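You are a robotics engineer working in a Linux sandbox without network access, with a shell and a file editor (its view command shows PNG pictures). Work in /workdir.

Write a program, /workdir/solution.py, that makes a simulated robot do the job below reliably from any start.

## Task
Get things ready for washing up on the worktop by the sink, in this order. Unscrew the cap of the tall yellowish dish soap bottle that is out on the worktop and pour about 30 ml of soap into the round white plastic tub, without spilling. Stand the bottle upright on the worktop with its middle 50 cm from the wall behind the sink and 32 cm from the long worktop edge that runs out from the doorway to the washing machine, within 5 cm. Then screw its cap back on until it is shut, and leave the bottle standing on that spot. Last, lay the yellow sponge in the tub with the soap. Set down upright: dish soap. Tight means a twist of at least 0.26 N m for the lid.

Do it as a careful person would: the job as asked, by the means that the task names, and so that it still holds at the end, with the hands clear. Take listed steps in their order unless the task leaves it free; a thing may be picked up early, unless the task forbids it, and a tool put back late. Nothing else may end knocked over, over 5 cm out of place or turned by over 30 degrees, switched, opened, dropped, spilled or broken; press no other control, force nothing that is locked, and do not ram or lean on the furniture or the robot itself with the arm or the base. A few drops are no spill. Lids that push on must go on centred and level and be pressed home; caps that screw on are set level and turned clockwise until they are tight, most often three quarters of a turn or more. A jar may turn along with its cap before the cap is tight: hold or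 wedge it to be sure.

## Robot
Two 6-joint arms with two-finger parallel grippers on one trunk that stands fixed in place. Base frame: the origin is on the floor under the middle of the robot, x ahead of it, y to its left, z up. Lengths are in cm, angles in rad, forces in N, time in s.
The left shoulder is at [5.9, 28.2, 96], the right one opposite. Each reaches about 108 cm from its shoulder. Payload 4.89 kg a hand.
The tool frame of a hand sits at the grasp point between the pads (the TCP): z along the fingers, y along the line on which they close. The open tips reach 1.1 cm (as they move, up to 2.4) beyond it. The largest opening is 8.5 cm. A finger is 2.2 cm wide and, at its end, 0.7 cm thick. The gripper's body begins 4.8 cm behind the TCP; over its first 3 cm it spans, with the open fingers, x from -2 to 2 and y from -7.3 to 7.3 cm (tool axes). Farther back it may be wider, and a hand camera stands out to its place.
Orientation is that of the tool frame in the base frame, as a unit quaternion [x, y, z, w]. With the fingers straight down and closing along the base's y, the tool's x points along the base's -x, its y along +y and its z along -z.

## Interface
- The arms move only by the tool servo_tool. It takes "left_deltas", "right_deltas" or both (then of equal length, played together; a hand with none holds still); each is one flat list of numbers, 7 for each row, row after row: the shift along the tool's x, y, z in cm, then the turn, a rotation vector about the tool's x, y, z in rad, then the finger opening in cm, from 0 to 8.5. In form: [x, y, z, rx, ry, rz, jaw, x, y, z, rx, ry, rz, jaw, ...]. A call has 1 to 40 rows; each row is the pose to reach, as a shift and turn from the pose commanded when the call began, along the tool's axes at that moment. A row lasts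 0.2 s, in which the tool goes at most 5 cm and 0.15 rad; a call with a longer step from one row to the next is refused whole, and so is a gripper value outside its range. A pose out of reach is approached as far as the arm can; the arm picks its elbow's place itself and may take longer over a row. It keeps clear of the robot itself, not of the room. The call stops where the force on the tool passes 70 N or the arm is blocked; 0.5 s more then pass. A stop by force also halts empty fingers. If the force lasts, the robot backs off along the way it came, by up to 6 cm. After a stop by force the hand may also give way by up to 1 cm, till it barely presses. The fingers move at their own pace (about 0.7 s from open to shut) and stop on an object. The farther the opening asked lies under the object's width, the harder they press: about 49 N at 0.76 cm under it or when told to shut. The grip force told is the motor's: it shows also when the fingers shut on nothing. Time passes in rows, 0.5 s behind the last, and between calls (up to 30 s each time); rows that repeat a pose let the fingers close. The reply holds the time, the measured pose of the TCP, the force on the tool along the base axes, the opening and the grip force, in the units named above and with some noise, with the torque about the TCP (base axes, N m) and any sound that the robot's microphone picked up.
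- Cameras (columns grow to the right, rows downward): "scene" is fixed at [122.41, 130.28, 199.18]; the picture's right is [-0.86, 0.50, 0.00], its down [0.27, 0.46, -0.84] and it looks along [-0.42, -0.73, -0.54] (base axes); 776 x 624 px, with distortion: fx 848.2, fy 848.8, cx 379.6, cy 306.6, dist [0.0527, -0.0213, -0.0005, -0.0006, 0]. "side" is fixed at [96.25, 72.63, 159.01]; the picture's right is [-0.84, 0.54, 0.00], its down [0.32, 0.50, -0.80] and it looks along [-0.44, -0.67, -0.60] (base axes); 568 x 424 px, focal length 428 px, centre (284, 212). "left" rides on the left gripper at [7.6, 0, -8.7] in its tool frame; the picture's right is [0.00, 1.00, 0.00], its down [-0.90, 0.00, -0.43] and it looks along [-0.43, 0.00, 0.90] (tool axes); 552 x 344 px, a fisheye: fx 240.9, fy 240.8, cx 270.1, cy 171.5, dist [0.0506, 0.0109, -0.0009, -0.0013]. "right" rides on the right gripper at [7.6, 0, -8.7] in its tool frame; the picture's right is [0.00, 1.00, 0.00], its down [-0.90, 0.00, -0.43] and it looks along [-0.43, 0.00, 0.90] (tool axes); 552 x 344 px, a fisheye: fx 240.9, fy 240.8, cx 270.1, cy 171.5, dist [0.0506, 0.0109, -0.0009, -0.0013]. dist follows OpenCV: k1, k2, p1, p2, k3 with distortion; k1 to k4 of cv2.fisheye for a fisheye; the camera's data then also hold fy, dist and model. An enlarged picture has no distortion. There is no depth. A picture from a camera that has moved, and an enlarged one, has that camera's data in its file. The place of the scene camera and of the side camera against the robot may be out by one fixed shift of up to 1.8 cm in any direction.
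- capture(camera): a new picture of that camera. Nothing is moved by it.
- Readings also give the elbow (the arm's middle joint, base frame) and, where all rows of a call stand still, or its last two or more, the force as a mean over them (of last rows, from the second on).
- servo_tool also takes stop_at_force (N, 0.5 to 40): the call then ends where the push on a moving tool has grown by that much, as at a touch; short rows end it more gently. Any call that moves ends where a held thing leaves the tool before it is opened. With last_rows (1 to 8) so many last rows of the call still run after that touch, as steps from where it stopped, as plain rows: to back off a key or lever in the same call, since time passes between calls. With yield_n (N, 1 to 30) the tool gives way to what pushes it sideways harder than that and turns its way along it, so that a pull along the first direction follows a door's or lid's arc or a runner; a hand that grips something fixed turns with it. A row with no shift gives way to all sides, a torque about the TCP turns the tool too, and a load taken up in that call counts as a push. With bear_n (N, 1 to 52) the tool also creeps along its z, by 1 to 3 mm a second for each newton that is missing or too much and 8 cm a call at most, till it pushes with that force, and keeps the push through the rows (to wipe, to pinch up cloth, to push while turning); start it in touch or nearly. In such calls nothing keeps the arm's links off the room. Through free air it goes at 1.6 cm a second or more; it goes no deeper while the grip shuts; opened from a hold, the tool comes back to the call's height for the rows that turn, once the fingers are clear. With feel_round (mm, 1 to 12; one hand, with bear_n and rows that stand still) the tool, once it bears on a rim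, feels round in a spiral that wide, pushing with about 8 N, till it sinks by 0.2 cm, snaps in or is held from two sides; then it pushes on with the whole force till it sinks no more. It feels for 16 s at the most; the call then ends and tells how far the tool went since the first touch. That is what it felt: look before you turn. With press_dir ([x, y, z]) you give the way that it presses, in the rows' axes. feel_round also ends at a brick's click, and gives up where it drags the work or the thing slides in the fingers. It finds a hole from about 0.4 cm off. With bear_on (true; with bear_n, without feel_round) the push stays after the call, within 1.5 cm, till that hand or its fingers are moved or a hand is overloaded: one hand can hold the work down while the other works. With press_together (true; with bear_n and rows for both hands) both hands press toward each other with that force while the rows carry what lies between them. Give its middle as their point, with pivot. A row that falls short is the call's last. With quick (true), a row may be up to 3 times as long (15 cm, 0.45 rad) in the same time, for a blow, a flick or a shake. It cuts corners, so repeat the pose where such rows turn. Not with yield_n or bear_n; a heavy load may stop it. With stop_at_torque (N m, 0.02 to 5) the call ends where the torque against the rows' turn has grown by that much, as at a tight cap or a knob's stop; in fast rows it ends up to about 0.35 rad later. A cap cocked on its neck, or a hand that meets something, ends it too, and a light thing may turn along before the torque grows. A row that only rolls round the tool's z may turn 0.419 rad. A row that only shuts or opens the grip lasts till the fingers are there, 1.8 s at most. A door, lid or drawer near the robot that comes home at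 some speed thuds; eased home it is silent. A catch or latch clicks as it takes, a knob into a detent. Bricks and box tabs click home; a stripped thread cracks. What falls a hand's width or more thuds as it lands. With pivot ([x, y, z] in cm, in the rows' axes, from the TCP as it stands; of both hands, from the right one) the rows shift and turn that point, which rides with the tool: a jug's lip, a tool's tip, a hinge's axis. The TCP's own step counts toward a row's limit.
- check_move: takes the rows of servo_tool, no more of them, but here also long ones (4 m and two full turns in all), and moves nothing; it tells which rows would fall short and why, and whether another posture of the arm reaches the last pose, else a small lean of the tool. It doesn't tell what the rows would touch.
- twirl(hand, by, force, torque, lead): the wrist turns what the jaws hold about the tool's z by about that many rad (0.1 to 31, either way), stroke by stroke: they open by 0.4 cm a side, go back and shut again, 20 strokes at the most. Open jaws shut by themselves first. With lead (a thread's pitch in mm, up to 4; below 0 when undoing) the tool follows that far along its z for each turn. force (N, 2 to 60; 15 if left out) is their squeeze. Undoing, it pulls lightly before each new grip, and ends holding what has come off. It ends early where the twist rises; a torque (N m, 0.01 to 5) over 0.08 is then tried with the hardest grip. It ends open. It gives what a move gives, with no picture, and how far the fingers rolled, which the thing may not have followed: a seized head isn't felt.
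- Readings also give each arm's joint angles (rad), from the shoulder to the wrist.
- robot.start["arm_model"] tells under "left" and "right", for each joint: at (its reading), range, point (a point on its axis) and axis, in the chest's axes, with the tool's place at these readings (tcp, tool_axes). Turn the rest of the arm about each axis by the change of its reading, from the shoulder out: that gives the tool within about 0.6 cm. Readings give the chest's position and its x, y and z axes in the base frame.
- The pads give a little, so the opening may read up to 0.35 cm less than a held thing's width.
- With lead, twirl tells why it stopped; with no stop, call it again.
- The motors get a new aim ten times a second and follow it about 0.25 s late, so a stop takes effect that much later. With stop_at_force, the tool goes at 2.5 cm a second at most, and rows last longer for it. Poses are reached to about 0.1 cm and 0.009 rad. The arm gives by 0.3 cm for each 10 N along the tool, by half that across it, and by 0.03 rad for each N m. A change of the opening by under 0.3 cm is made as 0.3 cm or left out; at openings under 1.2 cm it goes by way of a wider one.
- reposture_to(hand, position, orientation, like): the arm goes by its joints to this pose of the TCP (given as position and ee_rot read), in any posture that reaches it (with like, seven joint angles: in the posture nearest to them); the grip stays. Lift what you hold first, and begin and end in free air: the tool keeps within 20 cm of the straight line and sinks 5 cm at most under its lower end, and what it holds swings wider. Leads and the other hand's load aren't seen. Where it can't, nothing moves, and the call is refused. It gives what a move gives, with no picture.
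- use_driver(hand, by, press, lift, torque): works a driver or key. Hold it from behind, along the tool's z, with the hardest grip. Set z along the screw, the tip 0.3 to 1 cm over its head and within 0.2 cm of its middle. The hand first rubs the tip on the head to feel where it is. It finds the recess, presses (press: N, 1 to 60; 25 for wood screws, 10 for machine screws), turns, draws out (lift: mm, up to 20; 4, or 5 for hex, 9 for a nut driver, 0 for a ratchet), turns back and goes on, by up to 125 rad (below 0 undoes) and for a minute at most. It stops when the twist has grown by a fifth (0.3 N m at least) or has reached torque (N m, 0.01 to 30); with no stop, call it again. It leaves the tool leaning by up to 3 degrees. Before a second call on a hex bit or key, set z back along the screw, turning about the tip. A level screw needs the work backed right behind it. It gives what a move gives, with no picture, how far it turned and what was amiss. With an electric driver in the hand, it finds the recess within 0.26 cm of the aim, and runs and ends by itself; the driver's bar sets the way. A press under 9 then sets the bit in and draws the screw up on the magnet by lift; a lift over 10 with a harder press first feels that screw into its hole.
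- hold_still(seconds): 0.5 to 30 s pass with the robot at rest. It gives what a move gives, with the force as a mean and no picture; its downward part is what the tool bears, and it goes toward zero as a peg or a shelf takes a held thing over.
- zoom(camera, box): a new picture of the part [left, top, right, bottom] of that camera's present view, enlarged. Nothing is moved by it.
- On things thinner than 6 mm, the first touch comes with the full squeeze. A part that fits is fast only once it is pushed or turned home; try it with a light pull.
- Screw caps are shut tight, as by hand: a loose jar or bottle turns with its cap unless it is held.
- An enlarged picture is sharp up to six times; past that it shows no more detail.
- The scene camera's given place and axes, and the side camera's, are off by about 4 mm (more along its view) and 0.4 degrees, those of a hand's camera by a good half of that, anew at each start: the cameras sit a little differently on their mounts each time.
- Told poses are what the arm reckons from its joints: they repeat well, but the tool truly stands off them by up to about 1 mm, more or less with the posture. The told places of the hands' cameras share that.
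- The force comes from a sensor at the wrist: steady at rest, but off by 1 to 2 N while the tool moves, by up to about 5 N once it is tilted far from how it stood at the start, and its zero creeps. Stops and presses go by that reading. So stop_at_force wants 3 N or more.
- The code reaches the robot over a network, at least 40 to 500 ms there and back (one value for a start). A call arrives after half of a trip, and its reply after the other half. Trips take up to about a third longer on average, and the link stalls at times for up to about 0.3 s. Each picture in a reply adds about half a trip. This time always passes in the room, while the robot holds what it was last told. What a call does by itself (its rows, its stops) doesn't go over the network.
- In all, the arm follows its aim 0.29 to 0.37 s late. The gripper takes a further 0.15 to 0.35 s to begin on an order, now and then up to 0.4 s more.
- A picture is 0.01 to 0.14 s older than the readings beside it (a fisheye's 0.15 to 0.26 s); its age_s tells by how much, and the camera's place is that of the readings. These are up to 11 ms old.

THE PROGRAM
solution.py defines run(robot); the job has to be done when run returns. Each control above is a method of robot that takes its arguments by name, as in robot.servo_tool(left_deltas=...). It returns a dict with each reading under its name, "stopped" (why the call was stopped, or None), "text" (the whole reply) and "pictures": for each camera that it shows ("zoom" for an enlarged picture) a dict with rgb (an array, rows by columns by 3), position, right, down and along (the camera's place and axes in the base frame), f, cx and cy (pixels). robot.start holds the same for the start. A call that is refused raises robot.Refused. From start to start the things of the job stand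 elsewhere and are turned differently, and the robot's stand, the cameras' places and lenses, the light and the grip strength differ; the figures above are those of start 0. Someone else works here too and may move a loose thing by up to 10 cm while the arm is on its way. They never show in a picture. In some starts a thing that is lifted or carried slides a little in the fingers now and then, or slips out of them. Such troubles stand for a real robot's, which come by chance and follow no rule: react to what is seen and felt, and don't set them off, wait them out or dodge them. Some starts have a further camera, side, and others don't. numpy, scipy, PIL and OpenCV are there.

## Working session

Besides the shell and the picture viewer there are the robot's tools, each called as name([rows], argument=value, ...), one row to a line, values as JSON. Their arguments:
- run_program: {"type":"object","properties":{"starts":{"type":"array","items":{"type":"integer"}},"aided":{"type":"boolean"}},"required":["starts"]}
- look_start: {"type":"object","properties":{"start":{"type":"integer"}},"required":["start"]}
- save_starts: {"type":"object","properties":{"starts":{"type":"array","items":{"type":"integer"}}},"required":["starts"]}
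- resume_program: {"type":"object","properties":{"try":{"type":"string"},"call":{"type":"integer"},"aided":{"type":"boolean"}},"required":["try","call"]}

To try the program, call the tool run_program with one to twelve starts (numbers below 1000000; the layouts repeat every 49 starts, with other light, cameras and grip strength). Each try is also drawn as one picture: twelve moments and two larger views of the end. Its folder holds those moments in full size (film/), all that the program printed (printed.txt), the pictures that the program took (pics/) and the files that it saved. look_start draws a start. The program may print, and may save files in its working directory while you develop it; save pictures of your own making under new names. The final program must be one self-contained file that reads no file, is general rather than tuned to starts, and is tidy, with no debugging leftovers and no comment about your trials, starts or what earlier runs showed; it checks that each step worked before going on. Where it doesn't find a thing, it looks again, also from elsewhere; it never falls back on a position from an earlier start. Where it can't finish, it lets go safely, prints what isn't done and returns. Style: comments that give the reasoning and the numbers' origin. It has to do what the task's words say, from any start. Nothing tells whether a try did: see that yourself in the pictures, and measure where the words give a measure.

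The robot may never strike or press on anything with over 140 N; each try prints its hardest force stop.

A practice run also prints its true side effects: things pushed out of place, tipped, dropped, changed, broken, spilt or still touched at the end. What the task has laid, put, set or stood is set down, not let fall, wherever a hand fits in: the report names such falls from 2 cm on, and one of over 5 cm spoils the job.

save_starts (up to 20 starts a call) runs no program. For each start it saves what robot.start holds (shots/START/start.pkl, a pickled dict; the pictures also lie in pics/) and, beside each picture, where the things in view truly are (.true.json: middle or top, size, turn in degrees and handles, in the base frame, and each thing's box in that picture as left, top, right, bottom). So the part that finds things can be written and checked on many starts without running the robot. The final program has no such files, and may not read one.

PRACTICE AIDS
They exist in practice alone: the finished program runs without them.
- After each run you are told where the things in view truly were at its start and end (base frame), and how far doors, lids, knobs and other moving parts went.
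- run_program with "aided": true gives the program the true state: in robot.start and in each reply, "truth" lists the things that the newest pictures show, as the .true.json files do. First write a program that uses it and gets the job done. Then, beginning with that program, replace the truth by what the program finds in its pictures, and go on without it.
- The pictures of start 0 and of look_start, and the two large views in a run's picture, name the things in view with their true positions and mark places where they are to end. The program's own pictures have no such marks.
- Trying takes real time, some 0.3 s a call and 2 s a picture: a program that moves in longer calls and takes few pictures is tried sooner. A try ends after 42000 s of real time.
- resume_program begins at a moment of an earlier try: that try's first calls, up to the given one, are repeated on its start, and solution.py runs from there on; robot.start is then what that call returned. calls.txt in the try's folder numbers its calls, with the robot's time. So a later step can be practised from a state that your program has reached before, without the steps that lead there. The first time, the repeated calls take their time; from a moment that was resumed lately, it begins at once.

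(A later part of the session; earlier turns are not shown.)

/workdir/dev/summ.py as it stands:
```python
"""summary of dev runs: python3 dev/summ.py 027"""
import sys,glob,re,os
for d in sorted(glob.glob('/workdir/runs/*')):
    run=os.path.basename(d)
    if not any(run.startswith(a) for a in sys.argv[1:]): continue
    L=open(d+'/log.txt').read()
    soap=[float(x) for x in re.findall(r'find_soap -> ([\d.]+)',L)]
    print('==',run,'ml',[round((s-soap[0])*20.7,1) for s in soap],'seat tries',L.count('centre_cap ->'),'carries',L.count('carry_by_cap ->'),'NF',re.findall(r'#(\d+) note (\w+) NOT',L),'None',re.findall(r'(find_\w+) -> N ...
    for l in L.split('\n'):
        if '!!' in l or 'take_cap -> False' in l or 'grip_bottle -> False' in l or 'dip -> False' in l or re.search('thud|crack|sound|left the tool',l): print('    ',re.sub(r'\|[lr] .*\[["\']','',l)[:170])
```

```bash
cd /workdir; python3 dev/summ.py 039 | cut -c1-200; grep -E "note tub" runs/039_start419/log.txt; sed -n '/pick_sponge/,$p' runs/039_start419/log.txt | cut -c1-250; echo; sed -n '/pick_cap/,/tighten/p' runs/039_start421/log.txt | cut -c1-170 | head -50
```

```text
== 039_start396 ml [0.0, 17.8, 28.2] seat tries 1 carries 1 NF [] None [] tight ['True'] settle ['True']
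== 039_start400 ml [0.0, 19.0, 29.4] seat tries 1 carries 1 NF [] None [] tight ['True'] settle ['True']
== 039_start405 ml [0.0, 18.6, 28.2] seat tries 1 carries 1 NF [] None [] tight ['True'] settle ['True']
== 039_start408 ml [0.0, 19.5, 29.4] seat tries 1 carries 1 NF [] None [] tight ['True'] settle ['True']
== 039_start409 ml [0.0, 17.8, 32.3] seat tries 1 carries 1 NF [] None [] tight ['True'] settle ['True']
== 039_start419 ml [0.0, 18.6, 37.7] seat tries 1 carries 1 NF [] None [] tight ['True'] settle ['True']
== 039_start420 ml [0.0, 20.7, 28.2] seat tries 1 carries 1 NF [] None [] tight ['True'] settle ['True']
== 039_start421 ml [0.0, 17.4, 21.1, 34.8] seat tries 1 carries 1 NF [] None [] tight ['True'] settle ['True']
== 039_start422 ml [0.0, 19.5, 30.6] seat tries 1 carries 1 NF [] None [] tight ['True'] settle ['True']
== 039_start423 ml [0.0, 19.5, 31.0] seat tries 1 carries 1 NF [] None [] tight ['True'] settle ['True']
== 039_start429 ml [0.0, 19.5, 37.3] seat tries 1 carries 1 NF [] None [] tight ['True'] settle ['True']
== 039_start452 ml [0.0, 17.0, 29.8] seat tries 1 carries 1 NF [('166', 'tub')] None [] tight ['True'] settle ['True']
   #7 note tub [54.85 17.55 97.  ] [0. 0. 1.]
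   #8 note tub [54.85 17.65 97.  ] [0. 0. 1.]
   #12 note tub [55.05 17.45 97.  ] [0. 0. 1.]
   #26 note tub [54.85 17.45 97.  ] [0. 0. 1.]
   #73 note tub [54.65 17.55 97.  ] [0. 0. 1.]
   #82 note tub [54.65 17.55 97.  ] [0. 0. 1.]
   #131 note tub [54.75 17.55 97.  ] [0. 0. 1.]
   #132 note tub [54.85 17.55 97.  ] [0. 0. 1.]
   #135 note tub [54.85 17.55 97.  ] [0. 0. 1.]
   #136 note tub [54.85 17.65 97.  ] [0. 0. 1.]
   #144 note tub [54.55 17.75 97.  ] [0. 0. 1.]
   #154 note tub [54.55 19.95 97.  ] [0. 0. 1.]
   #156 note tub [54.55 20.25 97.  ] [0. 0. 1.]
   #165 note tub [54.75 20.55 97.  ] [0. 0. 1.]
   #170 note tub [54.75 20.65 97.  ] [0. 0. 1.]
   #171 note tub [54.75 20.65 97.  ] [0. 0. 1.]
#142 367s pick_sponge -> (np.float64(4.731608367418392), np.float64(0.17453292519943295))
   #143 372.7 |l [54.72, 17.84, 106.01] F[-0.4, -1.1, -0.1] T[0.15, -0.07, 0.0] w4.12 g4.4 
   #144 note tub [54.55 17.75 97.  ] [0. 0. 1.]
#144 373s hover -> None
#144 373s hover_over_tub -> None
      find_held_sponge -> (array([ 54.94,  16.04, 103.08]), np.float64(0.22415414913061008))
   #146 375.8 |l [54.31, 20.1, 102.03] F[-1.6, -1.4, 1.8] T[0.19, -0.23, 0.08] w4.12 g4.4 
   #147 381.5 |l [54.31, 20.02, 97.2] F[-1.0, -2.0, 6.1] T[0.16, -0.17, 0.06] w4.16 g6.0 
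   #148 383.8 |l [54.34, 19.99, 97.18] F[-1.4, -0.7, 0.6] T[0.13, -0.19, 0.07] w6.71 g0.0 
   #149 385.3 |l [54.37, 20.09, 97.66] F[-1.5, -1.0, -0.1] T[0.11, -0.21, 0.05] w6.71 g0.1 
   #150 387.0 |l [54.38, 20.1, 97.67] F[-1.3, -0.7, 0.1] T[0.09, -0.17, 0.05] w7.56 g0.1 
   #151 389.5 |l [54.28, 20.11, 102.7] F[-1.3, -0.8, -0.2] T[0.09, -0.2, 0.05] w7.56 g0.1 
#151 390s put_sponge -> None
   #152 391.5 |l [54.28, 20.11, 102.69] F[-1.1, -0.8, -0.1] T[0.11, -0.17, 0.03] w2.0 g0.1 
   #153 394.2 |l [54.6, 17.73, 105.99] F[-0.2, 0.0, 0.1] T[0.0, -0.04, -0.02] w2.0 g0.0 
   #154 note tub [54.55 19.95 97.  ] [0. 0. 1.]
   #155 396.9 |l [54.5, 19.96, 105.99] F[0.0, -0.4, 0.5] T[0.06, -0.03, 0.0] w2.0 g0.0 
   #156 note tub [54.55 20.25 97.  ] [0. 0. 1.]
#156 397s hover -> None
#156 397s hover_over_tub -> None
   #158 400.1 |l [54.71, 17.64, 101.83] F[0.3, -0.3, 1.0] T[0.02, -0.01, 0.01] w2.0 g0.1 
   #159 406.8 |l [54.73, 17.66, 96.08] F[0.5, 0.2, 7.8] T[0.13, 0.01, 0.0] w2.03 g0.2 
   #160 409.4 |l [54.73, 17.62, 101.77] F[-0.1, -0.2, 0.2] T[0.04, -0.06, -0.02] w2.0 g0.0 
   #161 411.0 |l [54.42, 22.78, 101.76] F[0.1, -1.0, 0.7] T[0.08, -0.01, 0.0] w2.0 g0.1 
   #162 417.6 |l [54.49, 22.91, 96.46] F[0.0, 1.1, 5.9] T[0.08, 0.03, -0.01] w2.03 g0.4 |r [37.97, -12.0, 112.0] F[-0.6, 1.8, 0.7] T[-0.15, 0.07, -0.2] w8.51 g0.0 ["stopped in row 29 (left hand): the force on the tool changed by as much as was asked;
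   #163 420.1 |l [54.32, 22.8, 101.66] F[0.0, -0.1, -0.2] T[-0.01, 0.0, -0.01] w2.0 g0.1 
   #164 422.1 |l [54.52, 20.21, 105.97] F[0.0, -0.4, 0.1] T[0.03, -0.02, 0.0] w2.0 g0.0 
   #165 note tub [54.75 20.55 97.  ] [0. 0. 1.]
#165 422s hover -> None
#165 422s hover_over_tub -> None
#166 422s settle_sponge -> True
   #167 428.3 |l [30.11, 38.17, 128.03] F[0.4, -0.8, 0.2] T[0.11, 0.02, -0.03] w2.0 g0.1 
#167 428s lay_sponge -> None
   #168 431.8 |l [50.78, 22.8, 132.25] F[0.8, 0.3, 0.7] T[-0.07, 0.18, -0.06] w6.48 g0.1 
   #169 note bottle [ 79.89  14.63 111.5 ] 0.21
   #170 note bottle [ 79.88  14.66 111.5 ] 0.28
   #170 note tub [54.75 20.65 97.  ] [0. 0. 1.]
   #171 note tub [54.75 20.65 97.  ] [0. 0. 1.]
#171 432s search -> None
#171 432s keep_bottle -> None
   #172 437.1 |l [30.04, 38.05, 128.01] F[0.5, -0.6, 0.4] T[0.09, 0.04, 0.0] w6.48 g0.1 
#172 437s finish -> None
   lid None None None bottle None None None

#111 310s pick_cap -> (np.True_, np.float64(0.3490658503988659))
   #112 319.0 |l [82.06, 14.92, 117.58] F[-1.2, -0.9, 1.1] T[0.11, -0.09, 0.08] w3.13 g45.4 
   #113 320.8 |l [84.02, 10.34, 117.61] F[-1.5, -1.1, 0.4] T[0.12, -0.13, 0.1] w3.13 g45.2 
   #114 323.6 |l [84.12, 9.99, 116.04] F[-0.2, -0.7, 2.1] T[0.03, 0.11, 0.06] w3.13 g45.9 
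      find_round -> [ 85.63  10.   109.84] [-0.7 -0.4]
      find_round -> [ 85.52   9.93 113.74] [0. 1.]
   #116 331.7 |l [84.26, 10.05, 116.06] F[-0.4, -1.2, 1.7] T[0.09, 0.06, 0.07] w3.13 g46.0 
      find_round -> [ 85.61  10.02 109.84] [-0.6 -0.4]
      find_round -> [ 85.62  10.   113.74] [0.3 0.9]
#117 332s centre_cap -> (array([ 85.62,  10.  , 113.74]), array([ 85.61,  10.02, 109.84]))
   #118 337.8 |l [84.25, 10.06, 115.1] F[-0.4, -1.3, 1.5] T[0.12, 0.03, 0.07] w3.13 g45.7 
   #119 340.5 |l [84.27, 10.04, 113.71] F[0.3, -1.6, 2.0] T[0.13, -0.03, 0.08] w3.13 g45.2 |r [84.58, 10.06, 102.33] F[3.5, 2.6, -1.2] T[-0.16, -0.02, -0.08] w4.28 g46.3 
#119 340s seat_cap -> [ 85.63   9.99 111.39]
   #120 347.6 |l [85.09, 11.35, 113.65] F[-7.0, 0.3, 0.5] T[0.16, -0.01, 0.11] w3.13 g46.1 
   #121 350.3 |l [84.97, 11.36, 113.64] F[-2.0, -0.3, 0.4] T[0.05, -0.23, 0.12] w4.65 g0.2 
   #122 353.9 |l [85.01, 9.88, 112.83] F[-0.5, -0.4, 1.5] T[0.0, 0.03, 0.02] w4.65 g0.0 
   #123 356.0 |l [85.03, 10.02, 112.91] F[-1.9, 2.2, 3.1] T[0.16, 0.07, 0.07] w3.16 g48.8 
#123 356s regrip_cap -> [ 85.61  10.07 111.33]
   #124 363.1 |l [85.17, 10.71, 112.85] F[-1.9, 2.3, 2.4] T[0.14, -0.07, 0.17] w3.16 g48.3 
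   #125 365.0 |l [85.24, 10.55, 112.79] F[-1.8, -0.3, 0.0] T[0.04, -0.21, 0.11] w4.65 g0.0 
   #126 368.6 |l [85.1, 9.94, 112.78] F[-0.5, -0.9, 1.3] T[0.07, 0.01, 0.04] w4.65 g0.1 
   #127 370.6 |l [85.07, 10.05, 112.85] F[-1.4, 1.2, 2.8] T[0.2, 0.03, 0.09] w3.13 g48.1 
#127 371s regrip_cap -> [ 85.6   10.14 111.27]
   #128 377.6 |l [85.24, 10.65, 112.79] F[-1.7, 3.4, 1.6] T[0.28, -0.23, 0.16] w3.13 g48.0 
   #129 379.4 |l [85.2, 10.58, 112.77] F[-2.3, -0.5, 0.2] T[0.07, -0.26, 0.13] w4.59 g0.1 
   #130 383.0 |l [85.08, 10.05, 112.76] F[-0.4, -1.3, 1.1] T[0.12, 0.03, 0.07] w4.59 g0.0 
   #131 385.0 |l [85.07, 10.11, 112.81] F[-0.5, 1.2, 2.2] T[0.19, 0.08, 0.09] w3.13 g48.1 
#131 385s regrip_cap -> [ 85.58  10.21 111.21]
   #132 390.9 |l [85.04, 10.52, 112.77] F[-1.5, 0.1, 2.0] T[0.18, -0.14, 0.03] w3.13 g47.7 |r [84.57, 10.0, 102.33] F[4.4, 0.4, -0.4] T[-0.18, 0.21, 0.08] w4.28 g46.3 ['s
#132 391s tighten -> True
```

View /workdir/runs/039_start419/film.png

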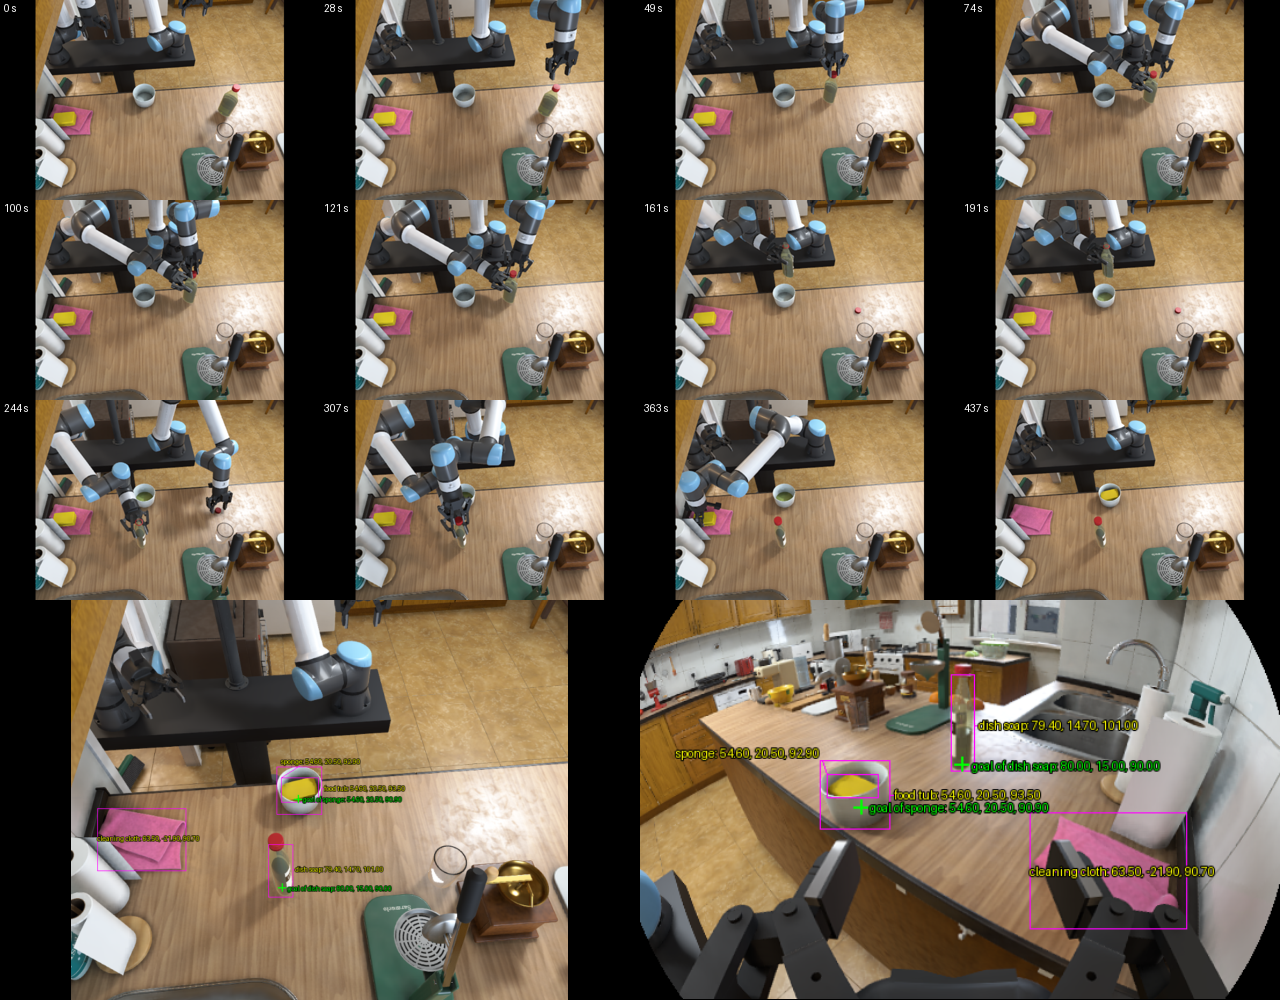

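```bash
cd /workdir && ls && ls src dev runs | head -150 && wc -l src/*.py solution.py
```

```text
__pycache__
dev
log.txt
pics
runs
shots
solution.py
src
start0
dev:
__pycache__
bak
edit.py
geo.py
h_all.py
h_log.py
h_pour.py
h_resume.py
h_survey.py
kin.py
lib.py
make.py
mc.py
mk.sh
mock.py
mont.py
overview.py
plan.py
rig.py
summ.py
t_bot2.py
t_bot3.py
t_bot4.py
t_bot5.py
t_bot6.py
t_cap.py
t_cap2.py
t_depth.py
t_far.py
t_far2.py
t_far3.py
t_far4.py
t_find2.py
t_grow.py
t_hollow.py
t_lean.py
t_level.py
t_posture.py
t_prof.py
t_puddle.py
t_ring.py
t_ring2.py
t_ring3.py
t_round.py
t_seat.py
t_soap.py
t_soapview.py
t_sponge.py
t_station.py
t_tint.py
t_tub.py
t_tubscore.py
tubset.py
unused.py
views.py
x_bottle.py
x_dose.py
x_neck.py
x_press.py
x_recover.py
x_settle.py
x_tight.py
x_tumble.py

runs:
003_start0
004_start0
005_start0
006_start0
007_start0
008_start0
009_start0
010_start0
011_start0
012_start0
013_start0
013_start11
013_start23
013_start24
013_start3
013_start4
014_start0
014_start1
014_start11
014_start23
014_start24
014_start6
015_start0
015_start18
015_start2
015_start26
015_start6
015_start9
016_start0
017_start18
018_start0
019_start1
019_start11
019_start15
019_start23
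019_start24
019_start26
019_start31
019_start51
020_start26
021_start26
022_start15
023_start26
024_start15
025_start26
026_start15
027_start101
027_start102
027_start103
027_start105
027_start106
027_start108
027_start110
027_start111
027_start112
027_start114
027_start115
027_start118
028_start106
028_start110
028_start118
028_start6
029_start110
030_start110
031_start6
032_start6
033_start110
034_start166
034_start168
034_start169
034_start172
034_start174
034_start175
034_start176
034_start177
034_start179
034_start180
034_start181
034_start182
035_start245
035_start254
035_start263
035_start269
035_start270
   175 src/a_geometry.py
    76 src/b_room.py
    42 src/c_view.py
   357 src/d_find.py
   182 src/e_hands.py
   307 src/f_job.py
   109 src/g_cap.py
   203 src/h_pour.py
   108 src/i_shut.py
   137 src/j_sponge.py
    55 src/k_end.py
  1827 solution.py
  3578 total
```

```bash
cd /workdir && cat src/a_geometry.py src/b_room.py src/c_view.py
```

```text
"""Gets things ready for washing up: soap and sponge into the tub, the bottle shut on its spot.

1. The worktop's corner, found in a picture, gives the bottle's spot and the fixed obstacles.
2. The right hand holds the bottle from the side, since it would turn along with its cap. The
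   left hand unscrews the cap from above and lays it on the worktop.
3. The right hand pours in short dips. The wrist's force sensor creeps too much to weigh 30 ml,
   so the dose is read from the soap's level, which the hand's camera sees through the bottle.
4. The right hand stands the bottle on its spot and holds it while the left screws the cap on,
   up to a measured twist.
5. A hand lays the sponge in the tub and presses it down.

Things may be moved or slip, so each is looked at again just before it is gripped, and one that
leaves the fingers is looked for and taken anew. Ways through free air are checked against a
model of the arms and the room. Units are cm, rad and N; places are in the base frame.
"""

from contextlib import suppress
from itertools import product

import cv2
import numpy as np
from scipy.optimize import least_squares
from scipy.spatial.distance import cdist
from scipy.spatial.transform import Rotation

rad = np.radians
UP = np.array([0.0, 0.0, 1.0])


class Trouble(Exception):
    """A step that could not be done."""


class Slipped(Trouble):
    """The cap or the sponge has left the fingers."""


class BottleSlipped(Trouble):
    """The open bottle has left the fingers."""


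# ---------------------------------------------------------------- poses
# A pose is a pair: the TCP's place and the matrix of the tool's axes.

def turn(axis, angle):
    return Rotation.from_rotvec(np.asarray(axis) * angle).as_matrix()


def heading(azimuth):
    return np.array([np.cos(azimuth), np.sin(azimuth), 0.0])


def bearing(start, end):
    return np.arctan2(end[1] - start[1], end[0] - start[0])


def wrap(angle, period=2 * np.pi):
    return (angle + period / 2) % period - period / 2


def at(place, z):
    return np.array([place[0], place[1], z])


def apart(a, b):
    return np.hypot(a[0] - b[0], a[1] - b[1])


def from_above(azimuth, lean):
    """Fingers down, leaning toward the azimuth, with the camera behind them."""
    return turn(UP, azimuth) @ turn([0, 1, 0], -lean) @ np.diag([-1.0, 1.0, -1.0])


def from_side(azimuth, dip):
    """Fingers toward the azimuth, dipped under the level, with the camera on top."""
    return from_above(azimuth, np.pi / 2 - dip) @ np.diag([-1.0, -1.0, 1.0])


def shifted(pose, by):
    return pose[0] + by, pose[1]


def backed(pose, by):
    return shifted(pose, -by * pose[1][:, 2])


def turned(pose, centre, rotation):
    return centre + rotation @ (pose[0] - centre), rotation @ pose[1]


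def line(a, b, step=3.0, swing=0.12):
    """Poses from a to b, at most step cm and swing rad apart.

    The steps at the ends are 0.4 shorter than the mean and those in the middle 0.4 longer.
    """
    spin = Rotation.from_matrix(b[1] @ a[1].T).as_rotvec()
    count = int(1.4 * max(np.linalg.norm(b[0] - a[0]) / step, np.linalg.norm(spin) / swing)) + 1
    share = np.arange(1, count + 1) / count
    share -= 0.4 * np.sin(2 * np.pi * share) / (2 * np.pi)
    axes = Rotation.from_rotvec(np.outer(share, spin)).as_matrix() @ a[1]
    return list(zip(a[0] + np.outer(share, b[0] - a[0]), axes))


def through(poses, **pace):
    return [pose for a, b in zip(poses, poses[1:]) for pose in line(a, b, **pace)]


# ---------------------------------------------------------------- the arms
# Link lengths and joint ranges are those of robot.start["arm_model"].

BASE = {"left": np.array([6.0, 42.0, 96.0]), "right": np.array([6.0, -42.0, 96.0])}
UPPER_ARM, FOREARM, WRIST, HAND, SIDESTEP = 42.5, 39.2, 10.0, 24.2, 13.4
CAMERA = np.array([7.6, 0.0, -8.7])     # a hand's camera and its axes, in the tool's frame
CAMERA_AXES = np.array([[0.0, 1.0, 0.0], [-0.9, 0.0, -0.43], [-0.43, 0.0, 0.9]])
# Kept inside the true ranges, and off the stretched elbow and the straight wrist.
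JOINT_LOW = np.array([-2.8, -1.5, 0.3, -1.0, 0.35, -2.9])
JOINT_HIGH = np.array([2.8, 1.8, 2.7, 4.6, 2.75, 2.9])


def dot(a, b):
    return np.sum(a * b, axis=-1)


def posture(hand, poses, flipped):
    """Joint angles, which poses are in reach, and the arm's joints as points.

    The three middle axes are parallel, so this has a closed form. A flipped wrist stands
    above a level hand and not under it, where it would meet the worktop.
    """
    tcp, axes = (np.array(part) for part in zip(*poses))
    inward = 1 if hand == "right" else -1
    wrist = tcp - HAND * axes[:, :, 2]
    x, y, _ = (wrist - BASE[hand]).T
    swing = np.arctan2(y, x) - inward * np.arcsin(np.minimum(SIDESTEP / np.hypot(x, y), 1))
    ahead = np.c_[np.cos(swing), np.sin(swing), 0 * swing]
    across = np.cross(UP, ahead)
    link = np.cross(axes[:, :, 2], across) * (-1 if flipped else 1)
    link /= np.linalg.norm(link, axis=1, keepdims=True) + 1e-9
    knuckle = wrist - WRIST * link
    out, up = dot(knuckle - BASE[hand], ahead), knuckle[:, 2] - BASE[hand][2]
    bend = np.arccos(np.clip((out**2 + up**2 - UPPER_ARM**2 - FOREARM**2)
                             / (2 * UPPER_ARM * FOREARM), -1, 1))
    lift = np.arctan2(out, up) - np.arctan2(FOREARM * np.sin(bend),
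                                            UPPER_ARM + FOREARM * np.cos(bend))
    mid_range = (JOINT_LOW[3] + JOINT_HIGH[3]) / 2
    nod = mid_range + wrap(lift + bend - np.arctan2(-link[:, 2], dot(link, ahead)) - mid_range)
    cock = np.arccos(np.clip(inward * dot(axes[:, :, 2], across), -1, 1))
    roll = inward * np.arctan2(dot(link, axes[:, :, 1]), -dot(link, axes[:, :, 0]))
    joints = np.c_[inward * swing, lift, bend, nod, cock, roll]
    reached = np.all((joints > JOINT_LOW) & (joints < JOINT_HIGH), axis=1)
    joints[:, 4] *= -1 if flipped else 1
    elbow = BASE[hand] + UPPER_ARM * (ahead * np.sin(lift)[:, None] + np.outer(np.cos(lift), UP))
    step = inward * SIDESTEP * across
    chain = [BASE[hand] + step, elbow + step, elbow, knuckle - step, knuckle, wrist,
             tcp - 11.5 * axes[:, :, 2]]
    return joints, reached, chain


def arm_balls(hand, poses, flipped, jaw, load=()):
    """The arm, its gripper and a load as balls (x, y, z, radius), and what is in reach.

    The links' radii were measured in pictures of the arm. The load's balls are given in the
    tool's frame, like the gripper's, which follow the measures in the robot's description.
    """
    _, reached, chain = posture(hand, poses, flipped)
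    counts, radii = (8, 3, 10, 4, 3, 4), (6, 6.5, 4.5, 5, 4.8, 4.3)
    links = [np.linspace(a, b, count, axis=1) for a, b, count in zip(chain, chain[1:], counts)]
    finger, knuckle = jaw / 2 + 1.3, jaw / 4 + 2.8
    parts = np.array([(0, 0, -7, 3), (0, knuckle, -6.3, 2.4), (0, -knuckle, -6.3, 2.4),
                      (0, finger, -3, 1.7), (0, -finger, -3, 1.7),
                      (0, finger - 0.9, 0.7, 1.1), (0, 0.9 - finger, 0.7, 1.1),
                      (7.6, 0, -10, 2.5), *load])
    centres = np.hstack([*links, [tcp + parts[:, :3] @ axes.T for tcp, axes in poses]])
    radii = np.r_[np.repeat(radii, counts), parts[:, 3]]
    return np.dstack([centres, np.tile(radii, (len(poses), 1))]), reached
# ---------------------------------------------------------------- the room and its things
# Sizes and heights were measured in pictures of the room.

WORKTOP = 90.0
# What stands there for good, as boxes in the worktop's own frame: from the long edge,
# from the wall behind the sink, and from the floor.
FIXTURES = np.array([
    [[-13, -15, 0], [300, 0.5, 300]],     # wall and door frame
    [[0, 0, 90], [300, 3, 96.5]],         # upstand
    [[3, 0, 148], [300, 32, 300]],        # wall cupboard
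    [[26, 3, 90], [36.5, 15.5, 112]],     # paper roll
    [[35.5, 3, 90], [52, 21, 119]],       # roll on its holder, spray bottle
    [[52, 0, 80], [110, 62, 90.5]],       # sink
    [[36.5, 68, 90], [64, 84, 93.5]],     # juicer's foot
    [[45, 69.5, 90], [64, 82.5, 140]],    # juicer's sieve and lever
    [[29, 84.5, 90], [37, 92.5, 100]],    # glass
    [[33, 88, 90], [50, 107, 113.5]],     # coffee mill
])
GOAL = (32.0, 50.0)                       # from the task

CAP_Z, CAP_RADIUS, CAP_HEIGHT = 111.5, 1.6, 1.6    # its middle on the shut, standing bottle
RING_Z = 110.2                                     # the red ring that stays on the neck
# Profiles, as (height over the middle, radius): the ring's outline and its hole; the cap.
RING = [[(-0.062, 1.556), (0, 1.6), (0.073, 1.6), (0.15, 1.288)], [(0.15, 1.288)]]
CAP = [[(-0.8, 1.58), (0.68, 1.58), (0.77, 1.54), (0.8, 1.46)]]
BODY = np.array([3.6, 2.15])                       # half axes of the oval body
SHOULDER_Z = 103.5                                 # from here the body narrows to the neck
BOTTLE_BALLS = [(94.5, 3.6), (99, 3.6), (103, 3.6), (107, 2.6), (110.5, 1.8)]   # height, radius
TUB_RIM_Z, TUB_RIM, TUB_FOOT = 97.0, 5.85, 5.0     # the rim's height; radii at rim and foot
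SPONGE = np.array([9.8, 6.05, 3.6])
# Upright cylinders (radius, top) that hold each loose thing.
HULLS = {"bottle": [(3.7, 106.0), (2.3, 112.5)], "tub": [(6.1, TUB_RIM_Z)],
         "sponge": [(5.5, 95.0)], "cap": [(1.8, 93.2)]}


class Room:
    """Where the worktop lies, and where and how turned the loose things were last seen."""

    def __init__(self, corner, angle):
        self.corner, self.angle, self.axes = corner, angle, turn(UP, angle)
        self.goal = self.place(*GOAL)
        self.things = {}        # a thing that is being carried is not among them
        self.turns = {}         # an azimuth for bottle and sponge, an axis for cap and tub
        self.shut = True        # whether the cap is screwed on

    def place(self, from_edge, from_wall, z=WORKTOP):
        return self.corner + self.axes @ [from_edge, from_wall, z]

    def local(self, points):
        return (points - self.corner) @ self.axes

    def in_work_area(self, points):
        """Whether the points lie over the stretch of worktop that the job is done on."""
        u, v, _ = np.moveaxis(self.local(points), -1, 0)
        return (u > -2) & (u < 58) & (v > 2) & (v < 110)

    def fixture_gaps(self, points):
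        local = self.local(points)[:, None]
        outside = np.maximum(FIXTURES[:, 0] - local, local - FIXTURES[:, 1]).clip(0)
        return np.linalg.norm(outside, axis=2).min(axis=1)

    def clearance(self, balls, skip=()):
        """Least gap in cm between these balls and the room, bar the things to skip."""
        balls = balls.reshape(-1, 4)
        centres, radii = balls[:, :3], balls[:, 3]
        gaps = [self.fixture_gaps(centres),
                np.hypot(centres[:, 0] + 1, centres[:, 1]) - 5]        # the robot's mast
        for name, place in self.things.items():
            for radius, top in HULLS[name] if name not in skip else ():
                sideways = np.linalg.norm(centres[:, :2] - place[:2], axis=1) - radius
                gaps.append(np.hypot(sideways.clip(0), (centres[:, 2] - top).clip(0)))
        # Hands work close over the worktop, so it counts only where it is all but touched.
        u, _, z = self.local(centres).T
        over = np.hypot(u.clip(None, 0), (z - WORKTOP).clip(0)) - 0.8
        gaps.append(np.where(over < radii, over, np.inf))
        return np.min(gaps - radii)
# ---------------------------------------------------------------- pictures

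class View:
    """A picture with its camera: points to pixels, pixels to rays."""

    def __init__(self, picture):
        self.rgb = cv2.GaussianBlur(picture["rgb"].astype(np.float32), (0, 0), 0.7) + 1
        self.eye = np.array(picture["position"], float)
        self.axes = np.array([picture[k] for k in ("right", "down", "along")], float)
        self.focal = np.array([picture["f"], picture.get("fy", picture["f"])])
        self.centre = np.array([picture["cx"], picture["cy"]])
        self.size = np.array(self.rgb.shape[1::-1])
        # One table for all lenses: the angle off the axis against the radius in the picture.
        self.angles = np.linspace(0, 1.5, 1500)
        if picture.get("model") == "fisheye":
            self.radii = self.angles * np.polyval([*picture["dist"][::-1], 1], self.angles**2)
        else:
            self.radii = np.tan(self.angles)
            k1, k2 = picture.get("dist", (0, 0))[:2]
            inner = np.minimum(self.radii, 0.7)**2      # no picture reaches farther out
            self.radii *= 1 + k1 * inner + k2 * inner**2

    def pixels(self, points):
        local = (np.asarray(points) - self.eye) @ self.axes.T
        off = np.linalg.norm(local[..., :2], axis=-1, keepdims=True) + 1e-9
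        radius = np.interp(np.arctan2(off, local[..., 2:]), self.angles, self.radii)
        return self.centre + self.focal * local[..., :2] * radius / off

    def on_level(self, pixels, z):
        """Where the rays through these pixels meet the level z."""
        flat = (np.asarray(pixels, float) - self.centre) / self.focal
        radius = np.linalg.norm(flat, axis=-1, keepdims=True) + 1e-9
        angle = np.interp(radius, self.radii, self.angles)
        rays = np.concatenate([flat / radius * np.sin(angle), np.cos(angle)], axis=-1) @ self.axes
        return self.eye + rays * (z - self.eye[2]) / np.minimum(rays[..., 2:], -1e-3)

    def sample(self, image, pixels):
        """The image's values at these pixels; not-a-number outside the picture."""
        grid = np.asarray(pixels, np.float32).reshape(-1, pixels.shape[-2], 2)
        values = cv2.remap(image.astype(np.float32), grid, None, cv2.INTER_LINEAR,
                           borderValue=(np.nan,) * 4)
        return values.reshape(pixels.shape[:-1] + image.shape[2:])
```

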